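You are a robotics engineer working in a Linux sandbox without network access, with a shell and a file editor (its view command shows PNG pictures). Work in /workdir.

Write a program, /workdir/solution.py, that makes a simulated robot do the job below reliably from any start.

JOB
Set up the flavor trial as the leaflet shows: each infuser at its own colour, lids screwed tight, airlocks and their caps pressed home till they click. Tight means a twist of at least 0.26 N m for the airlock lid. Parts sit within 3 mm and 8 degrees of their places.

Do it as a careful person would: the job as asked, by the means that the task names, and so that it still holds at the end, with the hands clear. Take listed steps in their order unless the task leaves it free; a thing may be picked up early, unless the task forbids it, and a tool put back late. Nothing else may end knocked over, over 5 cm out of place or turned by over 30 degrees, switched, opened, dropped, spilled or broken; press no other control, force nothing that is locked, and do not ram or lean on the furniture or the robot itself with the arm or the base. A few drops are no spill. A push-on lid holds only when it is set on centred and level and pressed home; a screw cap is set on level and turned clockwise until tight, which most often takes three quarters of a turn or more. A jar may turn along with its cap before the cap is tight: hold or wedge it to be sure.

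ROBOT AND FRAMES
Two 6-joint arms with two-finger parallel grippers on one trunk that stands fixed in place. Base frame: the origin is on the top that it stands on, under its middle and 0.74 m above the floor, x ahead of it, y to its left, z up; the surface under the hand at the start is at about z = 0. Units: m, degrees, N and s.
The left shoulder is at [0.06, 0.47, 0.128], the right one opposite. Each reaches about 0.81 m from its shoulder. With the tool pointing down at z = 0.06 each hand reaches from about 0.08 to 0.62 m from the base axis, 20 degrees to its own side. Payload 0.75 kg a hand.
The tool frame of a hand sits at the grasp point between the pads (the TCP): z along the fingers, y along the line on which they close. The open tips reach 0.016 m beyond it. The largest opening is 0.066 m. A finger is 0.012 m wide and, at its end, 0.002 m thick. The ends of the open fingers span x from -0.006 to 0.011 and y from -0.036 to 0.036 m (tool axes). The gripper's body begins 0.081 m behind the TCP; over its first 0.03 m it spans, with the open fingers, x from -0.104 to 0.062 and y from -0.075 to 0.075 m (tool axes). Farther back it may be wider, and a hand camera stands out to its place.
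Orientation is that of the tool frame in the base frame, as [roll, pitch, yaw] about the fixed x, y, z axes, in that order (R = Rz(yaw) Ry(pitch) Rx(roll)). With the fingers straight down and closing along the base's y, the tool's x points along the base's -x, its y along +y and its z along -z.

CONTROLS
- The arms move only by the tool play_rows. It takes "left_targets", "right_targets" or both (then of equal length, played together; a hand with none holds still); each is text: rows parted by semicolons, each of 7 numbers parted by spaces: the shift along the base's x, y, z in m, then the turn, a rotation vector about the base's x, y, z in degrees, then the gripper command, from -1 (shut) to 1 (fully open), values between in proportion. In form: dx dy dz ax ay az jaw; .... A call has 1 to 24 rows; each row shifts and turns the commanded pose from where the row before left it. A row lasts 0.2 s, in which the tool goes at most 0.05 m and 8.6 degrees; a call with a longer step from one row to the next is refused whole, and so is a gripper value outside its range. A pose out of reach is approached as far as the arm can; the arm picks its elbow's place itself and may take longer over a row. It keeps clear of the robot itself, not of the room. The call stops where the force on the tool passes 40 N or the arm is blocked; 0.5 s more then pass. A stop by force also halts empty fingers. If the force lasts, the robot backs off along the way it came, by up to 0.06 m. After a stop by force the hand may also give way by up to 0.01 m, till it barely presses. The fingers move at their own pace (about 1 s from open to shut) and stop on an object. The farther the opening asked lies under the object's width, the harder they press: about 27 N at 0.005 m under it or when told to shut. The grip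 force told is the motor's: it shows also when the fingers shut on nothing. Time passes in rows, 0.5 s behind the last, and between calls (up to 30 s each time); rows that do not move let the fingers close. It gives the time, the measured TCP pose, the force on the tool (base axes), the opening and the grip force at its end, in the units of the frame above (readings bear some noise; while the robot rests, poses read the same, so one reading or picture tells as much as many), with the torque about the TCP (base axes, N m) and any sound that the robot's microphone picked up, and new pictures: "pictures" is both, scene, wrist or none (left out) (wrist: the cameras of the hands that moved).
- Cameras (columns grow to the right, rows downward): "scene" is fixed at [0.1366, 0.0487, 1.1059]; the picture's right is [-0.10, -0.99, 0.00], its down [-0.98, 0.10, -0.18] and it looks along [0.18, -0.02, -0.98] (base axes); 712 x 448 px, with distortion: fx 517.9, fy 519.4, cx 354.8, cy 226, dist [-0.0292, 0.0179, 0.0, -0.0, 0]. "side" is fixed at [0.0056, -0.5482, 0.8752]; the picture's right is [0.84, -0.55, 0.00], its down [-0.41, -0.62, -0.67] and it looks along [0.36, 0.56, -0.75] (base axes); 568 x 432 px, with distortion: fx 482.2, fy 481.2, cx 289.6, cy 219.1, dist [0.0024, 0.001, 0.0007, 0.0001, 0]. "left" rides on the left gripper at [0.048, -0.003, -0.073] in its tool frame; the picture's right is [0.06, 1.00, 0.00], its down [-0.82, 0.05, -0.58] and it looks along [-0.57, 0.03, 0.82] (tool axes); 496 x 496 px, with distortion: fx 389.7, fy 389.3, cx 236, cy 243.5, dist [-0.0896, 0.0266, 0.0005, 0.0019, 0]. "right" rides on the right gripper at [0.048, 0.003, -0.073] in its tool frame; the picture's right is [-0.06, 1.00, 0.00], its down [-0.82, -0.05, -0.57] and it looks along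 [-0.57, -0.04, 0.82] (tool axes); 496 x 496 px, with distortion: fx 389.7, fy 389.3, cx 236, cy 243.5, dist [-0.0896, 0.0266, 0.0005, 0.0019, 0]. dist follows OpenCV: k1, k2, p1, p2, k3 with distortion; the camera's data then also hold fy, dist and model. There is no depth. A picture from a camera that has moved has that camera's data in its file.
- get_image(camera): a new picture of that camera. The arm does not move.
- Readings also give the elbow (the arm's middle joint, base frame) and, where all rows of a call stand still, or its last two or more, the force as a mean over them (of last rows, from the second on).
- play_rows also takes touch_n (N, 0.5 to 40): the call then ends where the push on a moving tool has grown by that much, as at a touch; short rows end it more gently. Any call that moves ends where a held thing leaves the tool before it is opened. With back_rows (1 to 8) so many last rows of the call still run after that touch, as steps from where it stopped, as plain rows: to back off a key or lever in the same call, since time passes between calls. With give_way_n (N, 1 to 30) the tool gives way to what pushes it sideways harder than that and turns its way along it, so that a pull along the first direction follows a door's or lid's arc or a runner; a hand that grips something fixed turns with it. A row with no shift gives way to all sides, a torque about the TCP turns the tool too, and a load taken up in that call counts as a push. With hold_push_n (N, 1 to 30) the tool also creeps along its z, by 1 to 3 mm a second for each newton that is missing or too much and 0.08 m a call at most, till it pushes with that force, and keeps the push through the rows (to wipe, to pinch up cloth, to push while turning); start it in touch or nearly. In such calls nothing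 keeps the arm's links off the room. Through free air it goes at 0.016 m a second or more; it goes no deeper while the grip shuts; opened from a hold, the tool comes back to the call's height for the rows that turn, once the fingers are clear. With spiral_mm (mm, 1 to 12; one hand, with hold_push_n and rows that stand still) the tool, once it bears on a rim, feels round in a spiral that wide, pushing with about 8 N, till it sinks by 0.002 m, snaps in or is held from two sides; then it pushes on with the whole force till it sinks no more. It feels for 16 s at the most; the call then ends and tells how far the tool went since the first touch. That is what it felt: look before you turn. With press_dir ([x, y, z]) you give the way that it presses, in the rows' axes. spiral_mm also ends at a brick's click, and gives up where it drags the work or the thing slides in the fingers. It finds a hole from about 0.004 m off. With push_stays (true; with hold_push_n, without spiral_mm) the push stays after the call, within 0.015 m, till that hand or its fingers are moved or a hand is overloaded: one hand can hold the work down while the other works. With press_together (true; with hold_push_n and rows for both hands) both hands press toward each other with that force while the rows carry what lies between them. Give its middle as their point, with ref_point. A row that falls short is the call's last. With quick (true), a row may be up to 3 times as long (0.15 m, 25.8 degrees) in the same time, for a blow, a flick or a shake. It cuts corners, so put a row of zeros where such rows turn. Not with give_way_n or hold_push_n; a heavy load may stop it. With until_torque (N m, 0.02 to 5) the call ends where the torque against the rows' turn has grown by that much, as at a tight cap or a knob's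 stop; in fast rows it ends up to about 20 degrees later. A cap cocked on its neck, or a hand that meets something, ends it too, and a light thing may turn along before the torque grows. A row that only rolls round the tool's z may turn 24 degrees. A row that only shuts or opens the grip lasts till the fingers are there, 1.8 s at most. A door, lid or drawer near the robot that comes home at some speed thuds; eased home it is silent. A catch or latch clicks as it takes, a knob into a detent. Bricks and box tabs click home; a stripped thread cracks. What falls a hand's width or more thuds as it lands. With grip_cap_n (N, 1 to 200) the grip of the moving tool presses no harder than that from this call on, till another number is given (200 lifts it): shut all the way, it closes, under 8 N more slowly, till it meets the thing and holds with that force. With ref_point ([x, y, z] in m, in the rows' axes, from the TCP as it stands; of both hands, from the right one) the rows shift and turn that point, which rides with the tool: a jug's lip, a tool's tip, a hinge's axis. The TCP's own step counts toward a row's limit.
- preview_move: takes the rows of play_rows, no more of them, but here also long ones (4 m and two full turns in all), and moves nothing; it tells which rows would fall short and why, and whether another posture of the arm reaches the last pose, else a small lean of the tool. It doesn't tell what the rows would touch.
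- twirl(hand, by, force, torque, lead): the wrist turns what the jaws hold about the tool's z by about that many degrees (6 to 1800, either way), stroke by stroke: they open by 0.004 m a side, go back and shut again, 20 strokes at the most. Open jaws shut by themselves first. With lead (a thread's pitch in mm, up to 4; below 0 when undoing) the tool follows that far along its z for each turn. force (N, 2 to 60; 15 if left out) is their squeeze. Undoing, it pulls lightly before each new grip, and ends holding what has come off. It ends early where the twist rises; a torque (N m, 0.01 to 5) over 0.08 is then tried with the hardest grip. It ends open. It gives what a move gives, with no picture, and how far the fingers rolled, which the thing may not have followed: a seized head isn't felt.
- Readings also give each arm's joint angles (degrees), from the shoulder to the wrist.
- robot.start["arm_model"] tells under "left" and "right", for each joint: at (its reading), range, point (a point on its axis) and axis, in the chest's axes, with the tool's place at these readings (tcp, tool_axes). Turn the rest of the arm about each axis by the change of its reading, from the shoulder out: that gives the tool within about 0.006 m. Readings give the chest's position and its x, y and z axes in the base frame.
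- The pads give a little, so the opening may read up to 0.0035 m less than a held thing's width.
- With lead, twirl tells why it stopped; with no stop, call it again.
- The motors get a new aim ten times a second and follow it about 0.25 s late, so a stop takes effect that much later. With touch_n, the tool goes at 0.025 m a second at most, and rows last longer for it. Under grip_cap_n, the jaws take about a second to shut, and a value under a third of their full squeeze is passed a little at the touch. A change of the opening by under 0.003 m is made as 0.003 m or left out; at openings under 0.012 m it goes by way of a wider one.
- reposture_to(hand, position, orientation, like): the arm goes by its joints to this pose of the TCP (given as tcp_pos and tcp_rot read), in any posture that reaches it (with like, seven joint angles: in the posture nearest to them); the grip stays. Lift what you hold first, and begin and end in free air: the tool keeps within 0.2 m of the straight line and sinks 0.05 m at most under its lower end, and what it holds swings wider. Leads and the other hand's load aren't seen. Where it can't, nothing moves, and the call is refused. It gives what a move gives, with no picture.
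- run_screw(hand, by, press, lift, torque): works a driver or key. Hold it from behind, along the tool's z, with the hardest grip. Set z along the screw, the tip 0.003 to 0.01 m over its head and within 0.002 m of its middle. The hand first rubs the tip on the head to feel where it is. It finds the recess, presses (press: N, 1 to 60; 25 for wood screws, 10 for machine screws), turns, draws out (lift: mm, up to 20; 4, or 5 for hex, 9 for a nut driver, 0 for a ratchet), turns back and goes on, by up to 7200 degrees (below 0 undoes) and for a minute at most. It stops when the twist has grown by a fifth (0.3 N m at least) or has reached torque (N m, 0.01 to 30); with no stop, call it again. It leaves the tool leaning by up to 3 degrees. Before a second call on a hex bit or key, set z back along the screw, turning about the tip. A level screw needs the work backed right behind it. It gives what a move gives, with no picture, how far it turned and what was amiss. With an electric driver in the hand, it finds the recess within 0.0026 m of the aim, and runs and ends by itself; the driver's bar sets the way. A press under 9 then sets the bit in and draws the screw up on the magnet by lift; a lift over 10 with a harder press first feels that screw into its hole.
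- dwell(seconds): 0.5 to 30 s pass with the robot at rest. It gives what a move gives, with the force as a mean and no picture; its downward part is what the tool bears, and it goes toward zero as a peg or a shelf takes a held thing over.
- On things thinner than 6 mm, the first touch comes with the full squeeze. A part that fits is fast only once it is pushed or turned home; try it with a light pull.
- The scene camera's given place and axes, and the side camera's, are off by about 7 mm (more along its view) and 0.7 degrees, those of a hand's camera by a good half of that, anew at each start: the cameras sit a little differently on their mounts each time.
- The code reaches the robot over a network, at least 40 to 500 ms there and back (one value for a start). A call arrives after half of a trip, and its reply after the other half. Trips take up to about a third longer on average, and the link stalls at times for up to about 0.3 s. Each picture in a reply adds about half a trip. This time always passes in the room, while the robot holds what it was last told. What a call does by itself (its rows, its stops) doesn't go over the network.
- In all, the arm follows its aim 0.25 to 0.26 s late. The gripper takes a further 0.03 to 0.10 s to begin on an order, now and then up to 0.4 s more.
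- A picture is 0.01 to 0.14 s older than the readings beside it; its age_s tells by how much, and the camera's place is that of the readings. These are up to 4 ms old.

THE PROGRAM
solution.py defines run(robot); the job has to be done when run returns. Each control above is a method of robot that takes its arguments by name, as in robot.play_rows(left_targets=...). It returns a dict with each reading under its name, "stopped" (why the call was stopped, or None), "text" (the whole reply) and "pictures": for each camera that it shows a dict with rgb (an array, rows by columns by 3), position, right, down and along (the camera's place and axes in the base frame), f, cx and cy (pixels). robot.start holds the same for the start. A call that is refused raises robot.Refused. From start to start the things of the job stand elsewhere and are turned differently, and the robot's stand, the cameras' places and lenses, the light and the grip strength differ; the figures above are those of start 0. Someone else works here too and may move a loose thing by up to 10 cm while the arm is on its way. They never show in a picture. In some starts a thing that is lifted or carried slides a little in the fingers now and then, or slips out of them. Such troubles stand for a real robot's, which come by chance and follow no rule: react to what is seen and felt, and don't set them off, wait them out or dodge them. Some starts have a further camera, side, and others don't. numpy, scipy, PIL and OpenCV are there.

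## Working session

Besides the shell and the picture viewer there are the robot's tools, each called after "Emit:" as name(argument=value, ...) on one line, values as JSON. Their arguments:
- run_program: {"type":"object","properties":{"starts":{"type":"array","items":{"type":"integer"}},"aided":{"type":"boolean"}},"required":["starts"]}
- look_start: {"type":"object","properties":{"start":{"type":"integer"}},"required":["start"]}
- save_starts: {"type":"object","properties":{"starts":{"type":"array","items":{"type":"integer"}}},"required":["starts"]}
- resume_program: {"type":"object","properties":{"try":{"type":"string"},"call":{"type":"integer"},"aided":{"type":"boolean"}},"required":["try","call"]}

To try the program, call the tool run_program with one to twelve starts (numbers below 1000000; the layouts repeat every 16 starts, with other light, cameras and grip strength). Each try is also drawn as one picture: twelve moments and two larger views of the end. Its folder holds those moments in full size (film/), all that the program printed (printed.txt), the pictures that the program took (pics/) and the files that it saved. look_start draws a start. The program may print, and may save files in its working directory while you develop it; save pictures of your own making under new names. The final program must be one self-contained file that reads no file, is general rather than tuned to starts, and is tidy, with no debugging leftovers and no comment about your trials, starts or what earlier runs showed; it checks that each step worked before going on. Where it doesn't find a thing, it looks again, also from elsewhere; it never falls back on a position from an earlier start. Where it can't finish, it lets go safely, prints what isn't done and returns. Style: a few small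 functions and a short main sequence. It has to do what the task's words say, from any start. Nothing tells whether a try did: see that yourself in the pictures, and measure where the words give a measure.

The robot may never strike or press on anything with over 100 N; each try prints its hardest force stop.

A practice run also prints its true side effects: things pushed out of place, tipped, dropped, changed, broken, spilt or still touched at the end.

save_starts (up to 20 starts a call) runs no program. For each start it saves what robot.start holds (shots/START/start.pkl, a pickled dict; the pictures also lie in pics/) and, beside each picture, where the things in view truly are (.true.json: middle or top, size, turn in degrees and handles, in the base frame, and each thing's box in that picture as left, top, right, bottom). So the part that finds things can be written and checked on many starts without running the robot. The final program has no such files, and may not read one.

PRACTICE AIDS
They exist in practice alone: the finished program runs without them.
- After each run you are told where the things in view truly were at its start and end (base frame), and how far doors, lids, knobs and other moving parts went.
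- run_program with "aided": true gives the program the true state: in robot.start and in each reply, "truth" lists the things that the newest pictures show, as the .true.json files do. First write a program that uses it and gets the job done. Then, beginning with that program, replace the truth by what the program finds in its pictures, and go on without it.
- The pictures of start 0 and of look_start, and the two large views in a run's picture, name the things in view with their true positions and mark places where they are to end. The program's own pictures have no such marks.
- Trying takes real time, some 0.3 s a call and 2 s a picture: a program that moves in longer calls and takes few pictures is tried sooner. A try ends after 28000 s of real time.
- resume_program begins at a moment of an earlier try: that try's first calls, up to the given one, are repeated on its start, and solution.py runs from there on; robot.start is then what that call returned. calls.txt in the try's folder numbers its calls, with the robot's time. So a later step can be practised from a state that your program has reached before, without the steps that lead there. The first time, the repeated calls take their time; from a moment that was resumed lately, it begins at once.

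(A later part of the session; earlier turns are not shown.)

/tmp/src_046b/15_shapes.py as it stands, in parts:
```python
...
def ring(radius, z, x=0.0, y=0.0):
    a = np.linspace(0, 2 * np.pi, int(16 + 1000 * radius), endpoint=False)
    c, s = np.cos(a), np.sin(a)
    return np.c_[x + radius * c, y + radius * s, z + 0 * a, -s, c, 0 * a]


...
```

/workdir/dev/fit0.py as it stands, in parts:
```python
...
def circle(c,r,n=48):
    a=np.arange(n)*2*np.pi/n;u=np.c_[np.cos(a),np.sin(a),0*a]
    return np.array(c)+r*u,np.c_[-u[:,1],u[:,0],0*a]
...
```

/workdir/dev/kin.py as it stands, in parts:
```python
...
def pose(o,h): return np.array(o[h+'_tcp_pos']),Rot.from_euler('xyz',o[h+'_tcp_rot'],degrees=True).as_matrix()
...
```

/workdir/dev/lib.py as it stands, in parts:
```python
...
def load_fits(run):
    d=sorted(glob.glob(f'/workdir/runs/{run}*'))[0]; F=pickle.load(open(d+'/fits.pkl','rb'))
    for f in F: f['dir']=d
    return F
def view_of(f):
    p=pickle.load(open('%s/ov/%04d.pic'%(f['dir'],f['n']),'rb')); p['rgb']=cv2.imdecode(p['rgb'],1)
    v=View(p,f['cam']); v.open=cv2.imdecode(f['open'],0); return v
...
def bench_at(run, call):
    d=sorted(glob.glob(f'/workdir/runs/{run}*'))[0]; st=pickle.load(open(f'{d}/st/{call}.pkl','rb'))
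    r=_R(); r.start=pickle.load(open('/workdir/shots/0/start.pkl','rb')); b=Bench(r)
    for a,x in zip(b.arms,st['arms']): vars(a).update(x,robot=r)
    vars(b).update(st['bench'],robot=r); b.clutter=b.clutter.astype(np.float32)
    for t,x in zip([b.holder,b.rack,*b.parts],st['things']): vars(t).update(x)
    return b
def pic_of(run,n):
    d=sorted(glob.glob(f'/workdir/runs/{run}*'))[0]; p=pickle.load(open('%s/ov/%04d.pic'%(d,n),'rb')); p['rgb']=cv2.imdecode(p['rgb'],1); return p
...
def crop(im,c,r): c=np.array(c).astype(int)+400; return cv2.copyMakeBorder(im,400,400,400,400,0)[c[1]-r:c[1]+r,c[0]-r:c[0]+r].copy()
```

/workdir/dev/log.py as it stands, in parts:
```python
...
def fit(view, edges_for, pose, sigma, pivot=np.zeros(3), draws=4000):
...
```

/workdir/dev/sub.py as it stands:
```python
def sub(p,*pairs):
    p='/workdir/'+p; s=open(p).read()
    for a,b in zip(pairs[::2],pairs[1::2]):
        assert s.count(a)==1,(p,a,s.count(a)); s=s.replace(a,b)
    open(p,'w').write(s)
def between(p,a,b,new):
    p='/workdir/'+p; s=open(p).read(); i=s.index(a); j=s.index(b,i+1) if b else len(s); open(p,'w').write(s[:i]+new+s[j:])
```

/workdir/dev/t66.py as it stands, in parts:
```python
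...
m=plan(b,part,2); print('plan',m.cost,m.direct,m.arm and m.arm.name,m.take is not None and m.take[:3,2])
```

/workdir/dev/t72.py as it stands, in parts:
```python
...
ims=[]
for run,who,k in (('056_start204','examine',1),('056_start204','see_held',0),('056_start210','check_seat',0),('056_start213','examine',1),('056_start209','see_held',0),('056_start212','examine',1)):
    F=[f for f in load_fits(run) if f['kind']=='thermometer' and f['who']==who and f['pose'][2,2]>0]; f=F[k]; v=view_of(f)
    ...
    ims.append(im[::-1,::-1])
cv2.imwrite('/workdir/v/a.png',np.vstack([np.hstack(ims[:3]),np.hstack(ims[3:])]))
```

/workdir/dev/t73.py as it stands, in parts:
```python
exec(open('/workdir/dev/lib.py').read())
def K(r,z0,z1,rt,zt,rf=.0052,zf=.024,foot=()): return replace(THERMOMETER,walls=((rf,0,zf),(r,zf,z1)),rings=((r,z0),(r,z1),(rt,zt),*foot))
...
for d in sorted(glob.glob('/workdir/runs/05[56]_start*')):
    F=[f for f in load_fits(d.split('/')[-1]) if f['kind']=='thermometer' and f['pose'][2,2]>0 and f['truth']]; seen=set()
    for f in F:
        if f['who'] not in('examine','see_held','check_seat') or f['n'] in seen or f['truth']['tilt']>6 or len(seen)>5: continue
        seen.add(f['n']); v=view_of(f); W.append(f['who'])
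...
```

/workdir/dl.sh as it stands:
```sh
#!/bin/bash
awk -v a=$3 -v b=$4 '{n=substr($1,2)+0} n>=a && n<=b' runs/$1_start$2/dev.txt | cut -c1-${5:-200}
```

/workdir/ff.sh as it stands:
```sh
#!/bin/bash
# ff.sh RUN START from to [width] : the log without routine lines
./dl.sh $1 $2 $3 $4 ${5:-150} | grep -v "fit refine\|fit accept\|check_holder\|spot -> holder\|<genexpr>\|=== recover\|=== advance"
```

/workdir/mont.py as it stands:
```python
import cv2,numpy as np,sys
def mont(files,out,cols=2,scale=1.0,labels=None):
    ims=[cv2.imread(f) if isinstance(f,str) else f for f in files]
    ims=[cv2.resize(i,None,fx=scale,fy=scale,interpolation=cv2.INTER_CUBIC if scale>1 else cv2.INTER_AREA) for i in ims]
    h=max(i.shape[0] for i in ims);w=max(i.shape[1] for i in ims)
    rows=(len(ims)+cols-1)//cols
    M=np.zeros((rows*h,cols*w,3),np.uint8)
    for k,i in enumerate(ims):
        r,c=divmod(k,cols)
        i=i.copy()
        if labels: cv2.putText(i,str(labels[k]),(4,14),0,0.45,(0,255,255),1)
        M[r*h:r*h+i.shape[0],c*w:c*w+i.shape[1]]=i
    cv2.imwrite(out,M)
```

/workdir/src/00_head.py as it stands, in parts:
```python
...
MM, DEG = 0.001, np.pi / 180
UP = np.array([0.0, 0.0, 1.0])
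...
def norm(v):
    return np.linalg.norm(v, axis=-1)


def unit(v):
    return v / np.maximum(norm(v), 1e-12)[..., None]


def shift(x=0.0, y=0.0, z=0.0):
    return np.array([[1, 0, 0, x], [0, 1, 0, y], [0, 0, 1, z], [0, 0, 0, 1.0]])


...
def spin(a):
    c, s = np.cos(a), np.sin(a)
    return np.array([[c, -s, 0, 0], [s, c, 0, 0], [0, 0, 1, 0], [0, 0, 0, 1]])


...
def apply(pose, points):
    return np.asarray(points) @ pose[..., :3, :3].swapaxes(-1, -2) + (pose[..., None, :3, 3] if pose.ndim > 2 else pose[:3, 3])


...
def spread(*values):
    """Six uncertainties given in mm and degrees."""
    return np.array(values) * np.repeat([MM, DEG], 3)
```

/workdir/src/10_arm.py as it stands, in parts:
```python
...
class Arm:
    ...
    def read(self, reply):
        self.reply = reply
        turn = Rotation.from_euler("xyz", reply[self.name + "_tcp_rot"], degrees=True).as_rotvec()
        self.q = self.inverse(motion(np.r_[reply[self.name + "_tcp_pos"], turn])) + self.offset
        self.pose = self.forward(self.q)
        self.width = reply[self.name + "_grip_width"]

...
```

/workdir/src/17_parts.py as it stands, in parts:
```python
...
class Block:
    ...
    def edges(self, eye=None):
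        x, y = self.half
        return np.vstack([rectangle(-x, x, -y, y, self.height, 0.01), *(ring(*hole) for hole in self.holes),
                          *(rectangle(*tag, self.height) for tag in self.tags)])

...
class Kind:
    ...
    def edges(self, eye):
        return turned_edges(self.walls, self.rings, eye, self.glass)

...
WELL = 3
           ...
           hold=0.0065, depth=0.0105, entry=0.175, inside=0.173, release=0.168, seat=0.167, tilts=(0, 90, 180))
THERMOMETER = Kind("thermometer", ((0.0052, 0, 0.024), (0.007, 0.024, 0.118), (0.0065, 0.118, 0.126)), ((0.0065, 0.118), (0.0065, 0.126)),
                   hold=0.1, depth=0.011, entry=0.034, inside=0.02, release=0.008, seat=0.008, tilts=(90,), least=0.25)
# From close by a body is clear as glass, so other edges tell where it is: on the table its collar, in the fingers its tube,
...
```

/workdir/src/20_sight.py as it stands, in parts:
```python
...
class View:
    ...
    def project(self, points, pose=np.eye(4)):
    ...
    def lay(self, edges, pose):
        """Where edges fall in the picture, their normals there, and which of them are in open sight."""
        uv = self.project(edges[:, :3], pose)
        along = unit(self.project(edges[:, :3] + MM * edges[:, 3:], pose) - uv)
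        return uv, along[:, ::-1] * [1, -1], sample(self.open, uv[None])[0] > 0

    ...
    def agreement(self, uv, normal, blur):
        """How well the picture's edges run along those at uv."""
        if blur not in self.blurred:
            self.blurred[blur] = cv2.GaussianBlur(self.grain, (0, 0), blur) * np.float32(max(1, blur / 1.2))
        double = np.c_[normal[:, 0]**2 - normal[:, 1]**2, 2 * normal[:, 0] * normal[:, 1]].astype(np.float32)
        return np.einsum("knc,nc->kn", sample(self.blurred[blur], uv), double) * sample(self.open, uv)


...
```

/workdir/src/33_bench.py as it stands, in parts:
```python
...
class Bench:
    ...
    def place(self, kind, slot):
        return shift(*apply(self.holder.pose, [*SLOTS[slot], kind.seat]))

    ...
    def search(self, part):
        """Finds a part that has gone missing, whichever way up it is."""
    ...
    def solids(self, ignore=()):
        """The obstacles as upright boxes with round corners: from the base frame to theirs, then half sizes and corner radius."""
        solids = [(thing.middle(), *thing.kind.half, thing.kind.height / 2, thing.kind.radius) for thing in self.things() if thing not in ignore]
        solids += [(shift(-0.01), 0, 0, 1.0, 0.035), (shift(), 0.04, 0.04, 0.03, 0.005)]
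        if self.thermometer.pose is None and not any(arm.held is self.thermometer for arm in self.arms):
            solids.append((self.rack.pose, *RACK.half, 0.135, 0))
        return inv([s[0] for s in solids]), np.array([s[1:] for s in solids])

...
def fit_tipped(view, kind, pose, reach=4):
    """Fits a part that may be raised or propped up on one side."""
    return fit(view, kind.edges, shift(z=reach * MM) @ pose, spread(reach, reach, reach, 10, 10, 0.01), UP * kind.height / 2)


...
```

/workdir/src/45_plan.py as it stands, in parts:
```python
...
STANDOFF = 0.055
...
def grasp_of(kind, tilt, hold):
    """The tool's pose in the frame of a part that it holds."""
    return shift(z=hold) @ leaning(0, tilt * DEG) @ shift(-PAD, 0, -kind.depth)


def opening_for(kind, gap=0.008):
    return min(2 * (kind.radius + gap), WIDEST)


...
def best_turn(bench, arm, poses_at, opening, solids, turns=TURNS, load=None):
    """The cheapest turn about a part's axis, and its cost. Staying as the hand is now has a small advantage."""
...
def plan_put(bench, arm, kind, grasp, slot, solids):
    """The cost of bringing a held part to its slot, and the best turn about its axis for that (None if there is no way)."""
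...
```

```bash
cd /workdir && cat > dev/t74.py <<'EOF'
exec(open('/workdir/dev/lib.py').read())
K=replace(THERMOMETER,walls=((.0052,0,.024),(.007,.024,.126)),rings=((.007,.118),(.007,.126),(.005,.128),(.0052,0),(.007,.024)))
ims=[]
for run,who,k in (('056_start204','see_held',0),('056_start210','see_held',0),('056_start213','see_held',0),('056_start197','see_held',0),('056_start197','see_held',1),('056_start197','see_held',2)):
    F=[f for f in load_fits(run) if f['kind']=='thermometer' and f['who']==who and f['pose'][2,2]>0]; f=F[k]; v=view_of(f)
    g=fit(v,K.edges,f['pose']@shift(z=-.002),spread(1,1,5,2,2,.01),UP*.1)
    c=v.project(np.array([[0,0,.025]]),g.pose)[0]; S=6
    im=cv2.resize(crop(v.rgb[...,::-1],c,41),None,fx=S,fy=S,interpolation=cv2.INTER_CUBIC)
    uv,_,seen=v.lay(K.edges((inv(g.pose)@v.pose)[:3,3]),g.pose)
    for p in (uv-c.astype(int)+41+.5)*S: cv2.circle(im,tuple(p.astype(int)),1,(0,255,0),-1)
    ims.append(im[::-1,::-1]); print(g.match,np.arccos(g.pose[2,2])/DEG,f['truth']['tilt'],(apply(g.pose,UP*.064)-f['truth']['centre'])*1000)
cv2.imwrite('/workdir/v/a.png',np.vstack([np.hstack(ims[:3]),np.hstack(ims[3:])]))
EOF
timeout 100 python3 dev/t74.py; n=$(grep -m1 "advance thermometer" runs/055_start201/dev.txt | tr -d '[]' | cut -d' ' -f1);  ./ff.sh 055 201 $n $((n+60)) 200
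```

```text
0.4807062041893434 1.3368349574984026 2 [-0.9 -3.1  2.4]
0.4764580779023223 3.827147815102897 3 [2.5 0.5 2. ]
0.47486442743345747 4.232429283278625 2 [-7.3  0.5  3.3]
0.47225731069391425 4.4297459631779645 3 [-6.5  0.6  0.8]
0.42445102180402305 6.32056156158671 5 [-8.5 -2.3  1.6]
0.4666325113047724 3.2258123136893175 4 [-6.1 -0.1  0.3]
[971]    press 23 [-2.2  0.  16. ] F [ 0.2 -1.5 -4.9] Mz 0.00 w 12.2 g 0
[971] pick_up thermometer right slot 3 tilt 0 head -50 open 30 cost 1.2 turn True at [368.8 -93.6  66.4]
[974]   fit examine thermometer 0.63/1.00 moved [-0.4 -1.4  3.3] tilt 0.1 | err [-4.6 -1.1  2.7] tilt 0
[979]   fit examine thermometer 0.66/1.00 moved [-0.2  0.3  1.8] tilt 0.2 | err [-4.8 -0.7  4.4] tilt 0
[979]   fit examine thermometer 0.45/1.00 moved [ 1.  -1.2  0.6] tilt 179.7 | err [-3.8 -2.   5. ] tilt 0
[980] reach_in -> [ 1.2 -0.  -1.2] F [ 2.3 -0.1  2.9] Mz 0.05 w 30.3 g 0
[981] pick_up -> thermometer right slot 3 tilt -0 head -50 open 30 cost 1.2 turn True at [368.2 -94.7  71.4] F [2.6 0.9 3.7] Mz 0.09 w 12.9 g 16 grasp off [2.1 0.  9.4]
[985]   fit see_held thermometer 0.62/0.46 moved [ 0.1  3.8 -1.7] tilt 3.6 | err [-3.5  2.4  3.4] tilt 2
[985]   fit see_place holder 0.65/0.35 moved [-0.4  0.3  0.4] tilt 0.0 | err [-3.7  0.4  0.4] tilt 0
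[990] lower -> None s(-0.8,1.1,2.7) s(-0.6,-0.1,-0.2) 36(-0.6,0.7,1.1|5) 32(0.3,2.7,4.2|12)
[991]   fit see_held thermometer 0.57/0.46 moved [-0.1  0.2 -0.2] tilt 0.2 | err [-3.8  3.4  1.4] tilt 6
[993]   fit see_held thermometer 0.60/0.46 moved [ 0.3  0.3 -0.3] tilt 0.8 | err [-3.6  3.4  1.7] tilt 6
[999] lower -> None s(2.1,-1.9,1.7) s(0.3,0.2,1.0) 36(0.2,0.8,0.5|5) 32(0.2,2.0,4.0|11) 28(0.5,4.0,7.2|15)
[1000]   fit see_held thermometer 0.51/0.47 moved [-0.1 -0.9  0.3] tilt 0.6 | err [-3.6  4.1  1.3] tilt 7
[1002]   fit see_held thermometer 0.60/0.49 moved [ 0.7 -0.3  0.3] tilt 1.1 | err [-3.7  3.5  0.3] tilt 6
[1009] lower -> None s(0.1,1.1,0.1) s(0.7,-1.3,-1.6) s(-0.0,-0.0,1.7) 36(-1.0,-0.6,0.3|8) 32(-0.5,0.7,4.0|10) 28(-1.4,4.5,6.7|13)
[1010]   fit see_held thermometer 0.53/0.48 moved [ 0.5 -2.2  1.2] tilt 1.8 | err [-4.   3.7  1.8] tilt 7
[1012]   fit see_held thermometer 0.61/0.47 moved [ 1.1 -0.5  0.6] tilt 1.5 | err [-4.4  2.5  1.6] tilt 6
[1020] lower -> None s(1.0,-1.1,0.5) s(0.8,0.9,1.1) s(0.0,-1.2,1.6) s(0.6,0.0,1.2) 36(-0.2,0.3,0.6|3) 32(0.7,1.7,3.5|12) 28(1.2,2.7,7.0|13)
[1021]   fit see_held thermometer 0.55/0.47 moved [ 0.3 -0.4  0.4] tilt 0.8 | err [-3.5  3.8  1.2] tilt 6
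[1023]   fit see_held thermometer 0.62/0.45 moved [0.8 0.1 0.4] tilt 1.1 | err [-4.1  2.8  1. ] tilt 6
[1030] lower -> None s(0.3,-1.3,1.3) s(-0.5,0.8,-1.1) s(-0.2,1.5,0.2) s(0.0,1.6,-0.5) 36(-0.6,2.0,0.5|6) 32(-0.5,3.1,4.1|10)
[1031]   fit see_held thermometer 0.59/0.47 moved [ 0.7 -0.5  0.2] tilt 0.2 | err [-4.   3.   1.6] tilt 5
```

View /workdir/v/a.png

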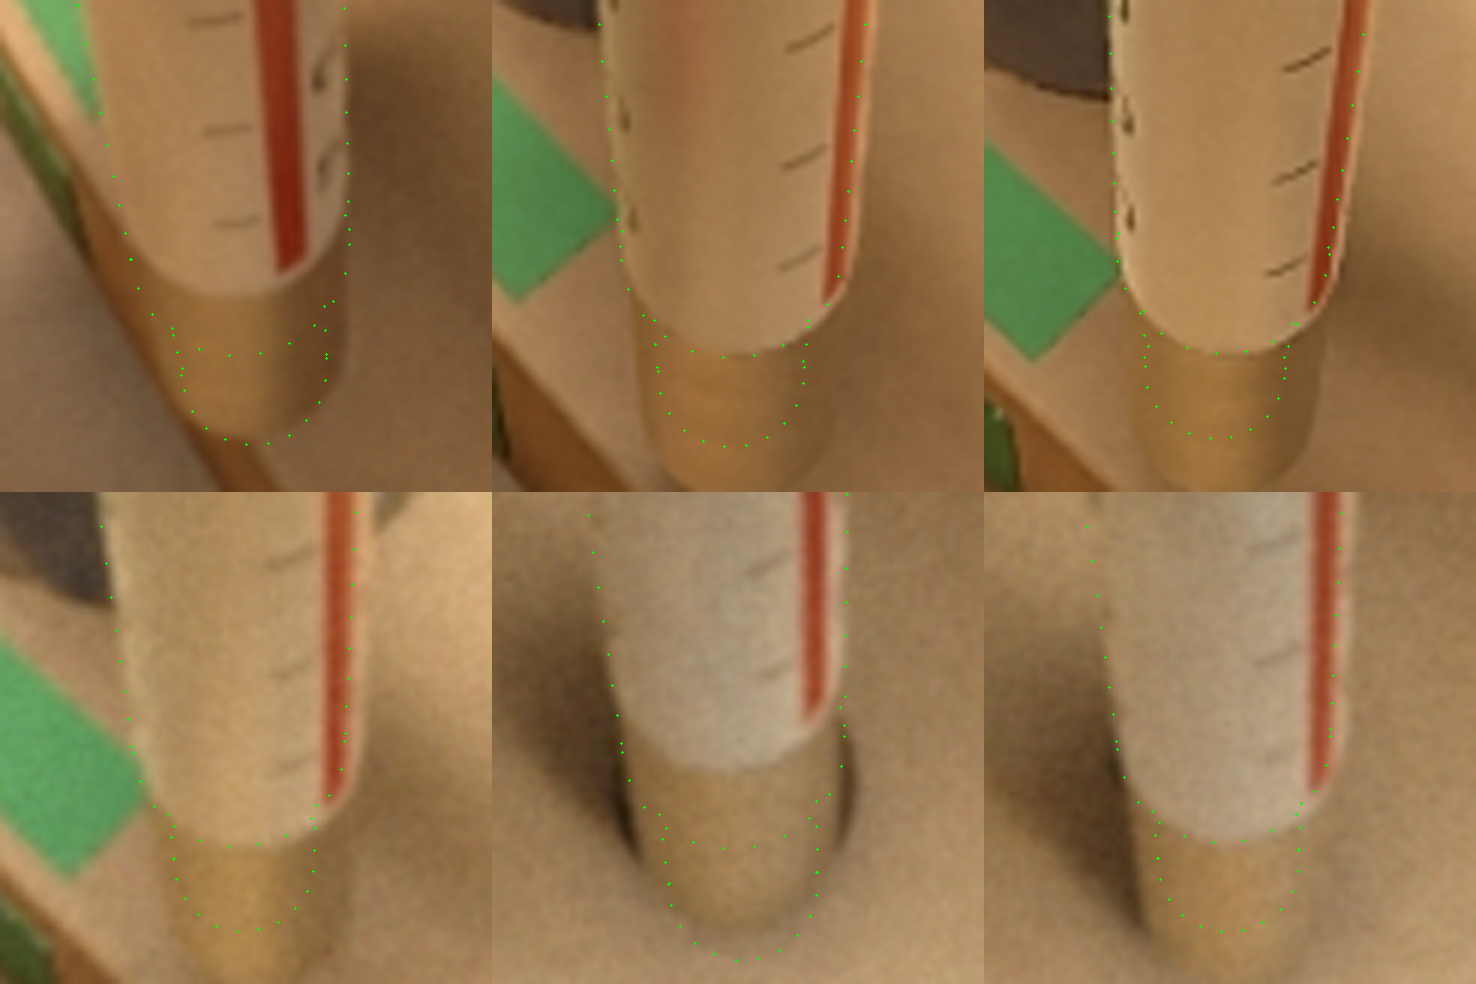

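```bash
cd /workdir && cat > dev/t75.py <<'EOF'
exec(open('/workdir/dev/lib.py').read())
K=replace(THERMOMETER,walls=((.007,.003,.126),),rings=((.007,.118),(.007,.126),(.005,.128)))
Z=np.arange(-.004,.05,.001); P=[]
for d in sorted(glob.glob('/workdir/runs/05[0256]_start*')):
    F=[f for f in load_fits(d.split('/')[-1]) if f['kind']=='thermometer' and f['pose'][2,2]>0 and f['truth'] and f['who']=='examine' and f['truth']['tilt']==0]
    for f in F[:2]:
        v=view_of(f); up=shift(*f['pose'][:2,3],.003)
        g=fit(v,K.edges,up,spread(3,3,2,.3,.3,.01),UP*.1,draws=1000); eye=(inv(g.pose)@v.pose)[:3,3]
        if np.arctan2(norm(eye[:2]),eye[2]-.03)<14*DEG: continue
        row=[]
        for z in Z:
            e=ring(.007,z); e=e[(unit(e[:,:2])@unit(eye[:2]))>.6]; uv,n,s=v.lay(e,g.pose); row.append(v.agreement(uv[None],n,.6).mean())
        P.append(row)
P=np.array(P); print(len(P)); print(*['%d:%.2f'%(round(z*1000),p) for z,p in zip(Z,P.mean(0))]); print(np.round(Z[P[:,26:].argmax(1)+26]*1000))
EOF
timeout 500 python3 dev/t75.py
cat > dev/t76.py <<'EOF'
exec(open('/workdir/dev/lib.py').read())
p=pic_of('056_start212',1060)['rgb'][::-1,::-1,::-1]; a=cv2.resize(p[195:275,215:295],None,fx=7,fy=7,interpolation=cv2.INTER_CUBIC)
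p=pic_of('056_start214',1098)['rgb'][::-1,::-1,::-1]; b=cv2.resize(p,(560,560),interpolation=cv2.INTER_CUBIC)
cv2.imwrite('/workdir/v/a.png',np.hstack([a,b]))
EOF
python3 dev/t76.py
```

```text
44
-4:0.13 -3:0.13 -2:0.13 -1:0.13 0:0.14 1:0.15 2:0.16 3:0.17 4:0.19 5:0.20 6:0.22 7:0.24 8:0.28 9:0.36 10:0.47 11:0.59 12:0.68 13:0.69 14:0.59 15:0.42 16:0.26 17:0.18 18:0.18 19:0.25 20:0.32 21:0.38 22:0.42 23:0.43 24:0.44 25:0.48 26:0.58 27:0.69 28:0.76 29:0.72 30:0.59 31:0.41 32:0.24 33:0.12 34:0.05 35:0.01 36:-0.01 37:-0.02 38:-0.02 39:-0.02 40:-0.02 41:-0.01 42:0.01 43:0.02 44:0.00 45:-0.01 46:-0.03 47:-0.03 48:-0.03 49:-0.03 50:-0.02
[28. 28. 27. 28. 28. 28. 28. 28. 27. 28. 29. 29. 27. 26. 28. 28. 29. 30. 26. 27. 29. 30. 30. 27. 27. 27. 28. 27. 28. 28. 28. 25. 28. 28. 28. 29. 28. 28. 29. 29. 29. 29. 29. 30.]
```

View /workdir/v/a.png

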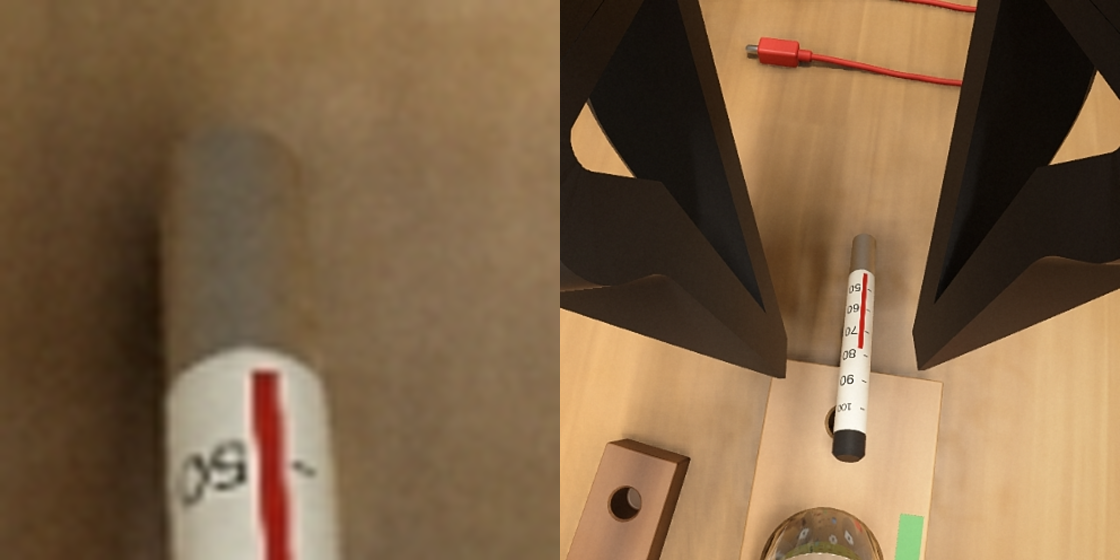

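```bash
cd /workdir && python3 - <<'EOF'
exec(open('/workdir/dev/sub.py').read())
sub('src/17_parts.py','''((0.0052, 0, 0.024), (0.007, 0.024, 0.118), (0.0065, 0.118, 0.126)), ((0.0065, 0.118), (0.0065, 0.126)),
''','''((0.007, 0.002, 0.126),), ((0.007, 0.002), (0.007, 0.028), (0.007, 0.118), (0.007, 0.126), (0.005, 0.128)),
''')
EOF
cat > dev/t77.py <<'EOF'
exec(open('/workdir/dev/lib.py').read())
K=THERMOMETER
for d in sorted(glob.glob('/workdir/runs/05[56]_start*')):
    A=load_fits(d.split('/')[-1]); F=[f for f in A if f['kind']=='thermometer' and f['pose'][2,2]>0 and f['who'] in ('see_held','check_seat')]; seen=set(); out=[]
    H=[f for f in A if f['who']=='see_place'][-1]; he=apply(H['pose'],UP*.017)-H['truth']['centre']
    for f in F:
        if f['n'] in seen: continue
        seen.add(f['n']); v=view_of(f); t=f['truth']
        if f['who']=='check_seat':
            g=fit(v,K.edges,f['prior'],f['sigma'],f['pivot']); h=fit_tipped(v,K,f['prior']); out.append('SEAT %.2f %.2f'%(g.match,h.match)); continue
        if len(seen)>9 and f is not F[-3]: continue
        g=fit(v,K.edges,f['prior'],spread(3,.7,3,.7,7,.01),f['pivot']); eye=(inv(g.pose)@v.pose)[:3,3]
        e=(apply(g.pose,UP*.064)-t['centre']-he)*1000
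        out.append('%.2f t%.1f/%d e%.1f,%.1f'%(g.match,np.arccos(g.pose[2,2])/DEG,t['tilt'],norm(e[:2]),e[2]))
    print(d[-3:],'view %.0f'%(np.arctan2(norm(eye[:2]),eye[2]-.03)/DEG),' | '.join(out),flush=True)
EOF
timeout 560 python3 dev/t77.py | cut -c1-260
```

```text
192 view 22 0.56 t4.1/4 e1.9,1.7 | 0.55 t2.0/3 e1.6,2.0 | SEAT 0.57 0.57
193 view 18 0.58 t0.6/1 e1.5,0.7 | 0.56 t0.3/2 e2.9,-0.6 | SEAT 0.52 0.52
194 view 22 0.49 t1.0/1 e0.7,0.5 | 0.45 t0.2/3 e1.3,1.2 | SEAT 0.51 0.50
195 view 1 0.75 t2.5/2 e0.7,2.5 | 0.76 t0.9/3 e2.8,2.7 | SEAT 0.74 0.74
196 view 3 0.75 t1.1/1 e1.8,3.5 | 0.81 t1.4/2 e1.7,2.0 | SEAT 0.72 0.73
197 view 3 
198 view 21 0.55 t4.6/5 e0.3,0.0 | 0.53 t2.1/2 e0.8,0.3 | SEAT 0.54 0.54
199 view 23 0.57 t1.8/2 e1.7,0.7 | 0.53 t0.9/3 e3.2,-0.5 | SEAT 0.58 0.60
200 view 23 0.50 t2.8/3 e0.8,1.0 | 0.48 t0.3/2 e3.4,-1.1 | SEAT 0.51 0.50
201 view 23 0.58 t1.5/2 e0.9,1.5 | 0.56 t6.2/6 e1.8,0.1 | 0.58 t6.0/6 e1.0,0.4 | 0.44 t3.2/7 e2.8,-0.3 | 0.60 t5.8/6 e0.7,-1.0 | 0.50 t7.3/7 e1.5,1.0 | 0.62 t5.9/6 e1.5,0.2 | 0.50 t6.0/6 e1.2,0.5 | 0.60 t5.9/6 e1.4,-0.2 | 0.49 t4.5/5 e1.8,0.9 | SEAT 0.57 0.63
202 view 2 0.77 t0.6/1 e1.0,2.0 | 0.79 t0.8/1 e2.0,1.9 | SEAT 0.72 0.72
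203 view 16 0.63 t1.2/1 e1.6,1.2 | 0.55 t1.1/1 e2.5,1.5 | SEAT 0.60 0.60
197 view 22 0.50 t3.4/3 e1.0,0.2 | 0.50 t5.7/5 e0.9,0.2 | 0.49 t4.2/4 e1.2,-0.3 | 0.50 t5.0/5 e1.0,-0.7 | 0.51 t4.5/5 e1.0,-0.7 | 0.49 t5.3/5 e0.7,-0.8 | 0.49 t4.6/5 e1.2,-0.2 | 0.47 t1.4/3 e4.7,0.0 | SEAT 0.52 0.52
204 view 23 0.63 t1.8/2 e1.0,1.3 | 0.54 t2.3/3 e1.8,2.9 | SEAT 0.56 0.56
205 view 24 0.55 t1.4/1 e0.6,1.1 | 0.50 t1.7/2 e0.7,0.9 | SEAT 0.51 0.51
206 view 2 0.77 t0.5/1 e1.7,2.1 | 0.77 t1.9/2 e3.8,1.9 | SEAT 0.74 0.74
207 view 8 0.65 t0.1/0 e1.4,1.9 | 0.74 t1.3/2 e0.7,1.2 | SEAT 0.71 0.71
208 view 8 0.66 t1.6/2 e1.5,3.3 | 0.73 t1.7/2 e1.9,2.7 | SEAT 0.72 0.72
209 view 14 0.54 t0.4/1 e0.8,1.7 | 0.51 t1.3/2 e3.5,0.9 | SEAT 0.64 0.64
210 view 22 0.53 t2.6/3 e0.8,0.5 | 0.46 t0.1/3 e3.1,0.4 | SEAT 0.53 0.52
211 view 2 0.76 t1.0/4 e4.2,3.1 | 0.81 t1.8/1 e1.1,0.8 | 0.77 t0.3/3 e3.4,2.1 | 0.80 t2.1/3 e4.3,1.6 | SEAT 0.74 0.74
212 view 2 0.81 t1.8/1 e0.7,3.0 | 0.78 t6.2/8 e0.7,2.9 | 0.79 t1.4/4 e1.7,2.3 | 0.78 t7.2/8 e1.1,2.9 | 0.81 t0.3/5 e4.1,2.6 | 0.65 t1.6/7 e7.2,2.6 | 0.65 t1.7/4 e5.1,2.3 | 0.75 t1.5/7 e4.0,2.4 | 0.69 t1.6/4 e5.5,3.2 | 0.54 t7.6/20 e10.4,-0.9 | SEAT 0.27 0.41
213 view 23 0.58 t2.9/2 e0.6,1.6 | 0.52 t2.1/3 e0.3,1.0 | SEAT 0.58 0.56
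214 view 3 0.76 t1.8/1 e2.4,3.5 | 0.82 t1.7/3 e1.0,1.7 | 0.76 t0.9/3 e3.3,2.3 | 0.65 t6.9/12 e5.0,-0.1 | 0.64 t1.1/9 e10.0,1.7 | 0.70 t8.2/13 e3.8,-0.0 | 0.74 t9.7/13 e3.3,0.8 | 0.41 t9.5/22 e12.9,-2.4 | SEAT 0.26 0.25
```

```bash
cd /workdir && cat > dev/t78.py <<'EOF'
exec(open('/workdir/dev/lib.py').read())
K=THERMOMETER; out=[]; ex=[]
for d in sorted(glob.glob('/workdir/runs/05[0256]_start*')):
    A=[f for f in load_fits(d.split('/')[-1]) if f['kind']=='thermometer']
    F=A[:2]; v=view_of(F[0]); ms=[(norm(f['pose'][:2,3]-f['truth']['centre'][:2])<.02 if f['truth'] else None,fit(v,K.edges,f['prior'],f['sigma'],f['pivot']).match,f['match']) for f in F]
    ms.sort(key=lambda m:not m[0]); out.append('%s %.2f(%.2f)/%.2f'%(d[-3:],ms[0][1],ms[0][2],ms[1][1]))
    E=[f for f in A if f['who']=='examine'][:3]
    if E: ex.append(d[-3:]+' '+'/'.join('%.2f'%fit(view_of(f),K.edges,f['prior'],f['sigma'],UP*.064).match for f in E))
print(*out,sep=' | '); print(*ex,sep=' | ')
EOF
timeout 560 python3 dev/t78.py; cat dev/t66.py
```

```text
129 0.53(0.56)/0.07 | 130 0.53(0.54)/0.04 | 133 0.41(0.49)/0.04 | 134 0.39(0.47)/0.02 | 135 0.53(0.52)/0.09 | 136 0.37(0.39)/0.08 | 137 0.35(0.40)/0.07 | 138 0.39(0.42)/0.02 | 139 0.51(0.50)/0.08 | 140 0.37(0.44)/0.14 | 141 0.51(0.51)/0.01 | 142 0.39(0.45)/0.10 | 160 0.40(0.44)/0.03 | 163 0.36(0.38)/0.03 | 164 0.34(0.43)/0.06 | 165 0.41(0.49)/0.03 | 166 0.44(0.48)/0.02 | 168 0.40(0.43)/0.08 | 170 0.39(0.41)/0.07 | 171 0.51(0.50)/0.08 | 172 0.36(0.44)/0.13 | 173 0.52(0.52)/0.03 | 174 0.41(0.47)/0.09 | 175 0.53(0.53)/0.05 | 192 0.40(0.42)/0.04 | 193 0.37(0.40)/0.04 | 194 0.50(0.51)/0.04 | 195 0.34(0.39)/0.04 | 196 0.35(0.43)/0.08 | 197 0.40(0.47)/0.03 | 198 0.41(0.46)/-0.02 | 199 0.56(0.56)/0.08 | 200 0.36(0.39)/0.07 | 201 0.35(0.39)/0.07 | 202 0.37(0.40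)/0.03 | 203 0.51(0.50)/0.07 | 197 0.41(0.48)/0.04 | 204 0.37(0.39)/0.13 | 205 0.52(0.50)/0.01 | 206 0.36(0.40)/0.10 | 207 0.52(0.49)/0.13 | 208 0.41(0.48)/0.02 | 209 0.34(0.42)/0.02 | 210 0.55(0.54)/0.05 | 211 0.33(0.38)/0.02 | 212 0.37(0.42)/0.07 | 213 0.39(0.44)/0.04 | 214 0.43(0.46)/0.03
129 0.82/0.74/0.66 | 130 0.57/0.58/0.49 | 133 0.60/0.59/0.49 | 134 0.59/0.59/0.46 | 135 0.55/0.56/0.48 | 136 0.53/0.53/0.44 | 137 0.63/0.65/0.53 | 138 0.68/0.71/0.60 | 139 0.61/0.63/0.53 | 140 0.60/0.61/0.50 | 141 0.70/0.70/0.55 | 142 0.75/0.70/0.65 | 160 0.73/0.66/0.63 | 163 0.68/0.68/0.56 | 164 0.71/0.69/0.67 | 166 0.52/0.53/0.40 | 168 0.57/0.57/0.47 | 170 0.69/0.72/0.65 | 171 0.67/0.64/0.54 | 172 0.56/0.53/0.43 | 173 0.54/0.51/0.44 | 174 0.71/0.79/0.76 | 175 0.70/0.71/0.61 | 192 0.58/0.59/0.46 | 193 0.58/0.60/0.51 | 194 0.52/0.52/0.42 | 195 0.65/0.72/0.67 | 196 0.67/0.68/0.60 | 198 0.55/0.57/0.42 | 199 0.59/0.57/0.47 | 200 0.54/0.56/0.45 | 201 0.59/0.60/0.51 | 202 0.72/0.70/0.64 | 203 0.65/0.65/0.55 | 197 0.53/0.53/0.40 | 204 0.58/0.63/0.48 | 205 0.56/0.56/0.48 | 206 0.70/0.69/0.61 | 207 0.71/0.72/0.57 | 208 0.72/0.68/0.66 | 209 0.48/0.53/0.46 | 210 0.57/0.57/0.49 | 211 0.67/0.73/0.66 | 212 0.67/0.72/0.63 | 213 0.58/0.57/0.45 | 214 0.57/0.58/0.46
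exec(open('/workdir/dev/lib.py').read())
import os
run=sys.argv[1]; call=max(c for c in (int(f[:-4]) for f in os.listdir(glob.glob('/workdir/runs/'+run)[0]+'/st')) if c<=int(sys.argv[2]))
b=bench_at(run,call); b.tried=[]
for a in b.arms: a.bumps=[]
at=np.array(eval(sys.argv[3]))/1000
part=min((t for t in b.parts if t.pose is not None and t.slot is None),key=lambda t:norm(t.middle()[:2,3]-at)); kind=part.kind
print(call,kind.name,part.middle()[:3,3]*1000,part.pose[:3,2])
others=[t for t in b.things() if t is not part]; solids=b.solids([part])
for arm in b.arms:
  for tilt in (STANDING_TILTS if part.pose[2,2]>.9 else LYING_TILTS):
    for hold in (kind.hold,kind.height/2):
      g=grasp_of(kind,tilt,hold); o=opening_for(kind,.0045)
      P=lambda t:[part.pose@spin(t)@g@shift(z=-z) for z in (0,STANDOFF/2,STANDOFF)]
      c,t=best_turn(b,arm,P,o,solids)
      if c<80:
        R={x.kind.name:min(b.room(arm.balls(p,o),b.solids([y for y in b.things() if y is not x]),-1) for p in P(t)) for x in others}
        print(arm.name,tilt,'hold %.0f'%(hold*1000),'cost %.1f strain %.1f'%(c,max(arm.strain(p) for p in P(t))),'z',(P(t)[0][:3,2]).round(1),{k:round(v*1000) for k,v in R.items() if v<.012})
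m=plan(b,part,2); print('plan',m.cost,m.direct,m.arm and m.arm.name,m.take is not None and m.take[:3,2])
```

```bash
cd /workdir && cat > dev/t79.py <<'EOF'
exec(open('/workdir/dev/lib.py').read())
import os
for d in sorted(glob.glob('/workdir/runs/05[56]_start*')):
    m=re.search(r'\[(\d+)\] === advance thermometer',open(d+'/dev.txt').read())
    if not m or int(d[-3:]) in (197,208,209,210,213): continue
    b=bench_at(d.split('/')[-1],int(m[1])); p=b.thermometer; out=[]
    for arm in b.arms:
        for tilt in (-24,-12,0,6,12,24,36):
            g=grasp_of(THERMOMETER,tilt,THERMOMETER.hold)
            c,t=best_turn(b,arm,lambda t:[p.pose@spin(t)@g@shift(z=-z) for z in (0,STANDOFF/2,STANDOFF)],opening_for(THERMOMETER),b.solids([p]))
            c2=plan_put(b,arm,THERMOMETER,g,WELL,b.solids([p]))[0]
            if c+c2<60: out.append('%s%d:%.1f+%.1f'%(arm.name[0],tilt,c,c2))
    print(d[-3:],int(d[-3:])%16,(p.pose[:2,3]*1000).round(),(b.place(THERMOMETER,3)[:2,3]*1000).round(),*out,flush=True)
EOF
timeout 560 python3 dev/t79.py
```

```text
192 0 [454. -49.] [331. -99.] l-24:4.0+44.1 l24:3.9+45.1 l36:0.9+18.5 r-24:0.9+0.9 r-12:1.4+0.9 r12:0.9+0.3 r24:0.8+0.8 r36:0.8+0.9
193 1 [ 403. -102.] [ 325. -154.] r-24:0.9+0.9 r-12:0.9+0.9 r0:0.9+0.8 r6:0.9+0.8 r12:0.9+0.8 r24:0.9+0.8 r36:1.0+0.9
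194 2 [457. -99.] [ 333. -149.] r-24:0.9+0.9 r-12:0.9+0.9 r0:3.1+0.8 r6:0.8+0.6 r12:0.8+0.8 r24:0.8+0.8 r36:0.8+0.9
195 3 [385. -86.] [276. 152.] l-24:2.4+0.9 l24:2.2+0.8 l36:0.9+0.9 r36:0.9+53.6
196 4 [455. -48.] [377. -84.] l36:20.4+37.1 r-24:0.9+0.9 r-12:7.8+0.6 r12:3.7+0.8 r24:1.0+0.8 r36:0.9+0.8
198 6 [469. -74.] [ 367. -127.] l36:18.5+38.3 r-24:0.9+0.9 r-12:2.8+0.9 r6:8.4+0.8 r12:1.0+0.8 r24:0.9+0.8 r36:0.9+0.9
199 7 [ 471. -112.] [ 335. -138.] r-24:0.9+0.9 r-12:0.9+0.9 r0:2.4+1.4 r6:0.9+0.8 r12:0.8+0.8 r24:0.8+0.8 r36:0.8+0.9
200 8 [452. -62.] [ 321. -127.] l36:0.8+38.0 r-24:0.9+0.9 r-12:1.0+0.9 r6:3.3+0.8 r12:0.8+0.8 r24:0.8+0.8 r36:0.9+0.9
201 9 [369. -94.] [ 278. -150.] l36:2.6+38.0 r-24:0.9+0.9 r-12:0.9+0.9 r0:0.1+1.1 r6:0.9+0.8 r12:0.9+0.8 r24:0.9+0.8 r36:1.0+0.9
202 10 [484. -18.] [351. -87.] l-24:2.7+31.0 l24:2.7+29.8 l36:1.0+11.3 r-24:1.0+0.9 r24:0.8+0.8 r36:0.8+0.8
203 11 [ 411. -102.] [ 288. -150.] l36:1.5+42.4 r-24:0.9+0.9 r-12:0.9+0.9 r0:0.1+0.8 r6:0.7+0.7 r12:0.8+0.8 r24:0.8+0.8 r36:0.8+0.9
204 12 [388. -44.] [ 294. -152.] l36:2.6+41.3 r-24:1.0+0.9 r-12:2.7+0.9 r0:2.9+0.8 r6:1.3+0.8 r12:1.6+0.8 r24:1.0+0.8 r36:1.0+0.9
205 13 [ 458. -100.] [ 364. -142.] r-24:0.9+0.9 r-12:0.9+0.9 r0:3.1+0.8 r6:1.0+0.8 r12:0.8+0.8 r24:0.9+0.8 r36:0.9+0.9
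206 14 [419. -33.] [336. -79.] l-24:18.3+31.8 l24:21.5+38.1 l36:4.0+14.2 r-24:0.9+0.9 r-12:3.0+0.5 r6:6.5+0.8 r12:3.9+0.8 r24:0.9+0.8 r36:0.9+0.8
207 15 [ 403. -104.] [ 261. -164.] l36:0.8+52.3 r-24:0.9+0.9 r-12:0.9+0.9 r0:0.6+1.5 r6:0.8+0.8 r12:0.8+0.8 r24:0.8+0.8 r36:0.8+0.9
211 3 [387. -86.] [276. 149.] l-24:2.5+0.9 l24:2.3+0.8 l36:0.9+0.9 r36:0.9+47.9
212 4 [455. -49.] [377. -84.] l36:23.9+31.1 r-24:0.9+0.9 r-12:8.0+0.7 r12:5.5+0.8 r24:0.9+0.8 r36:0.9+0.8
214 6 [470. -78.] [ 368. -126.] r-24:0.9+0.9 r-12:3.0+0.9 r6:3.8+0.8 r12:0.9+0.8 r24:0.9+0.8 r36:0.9+0.9
```

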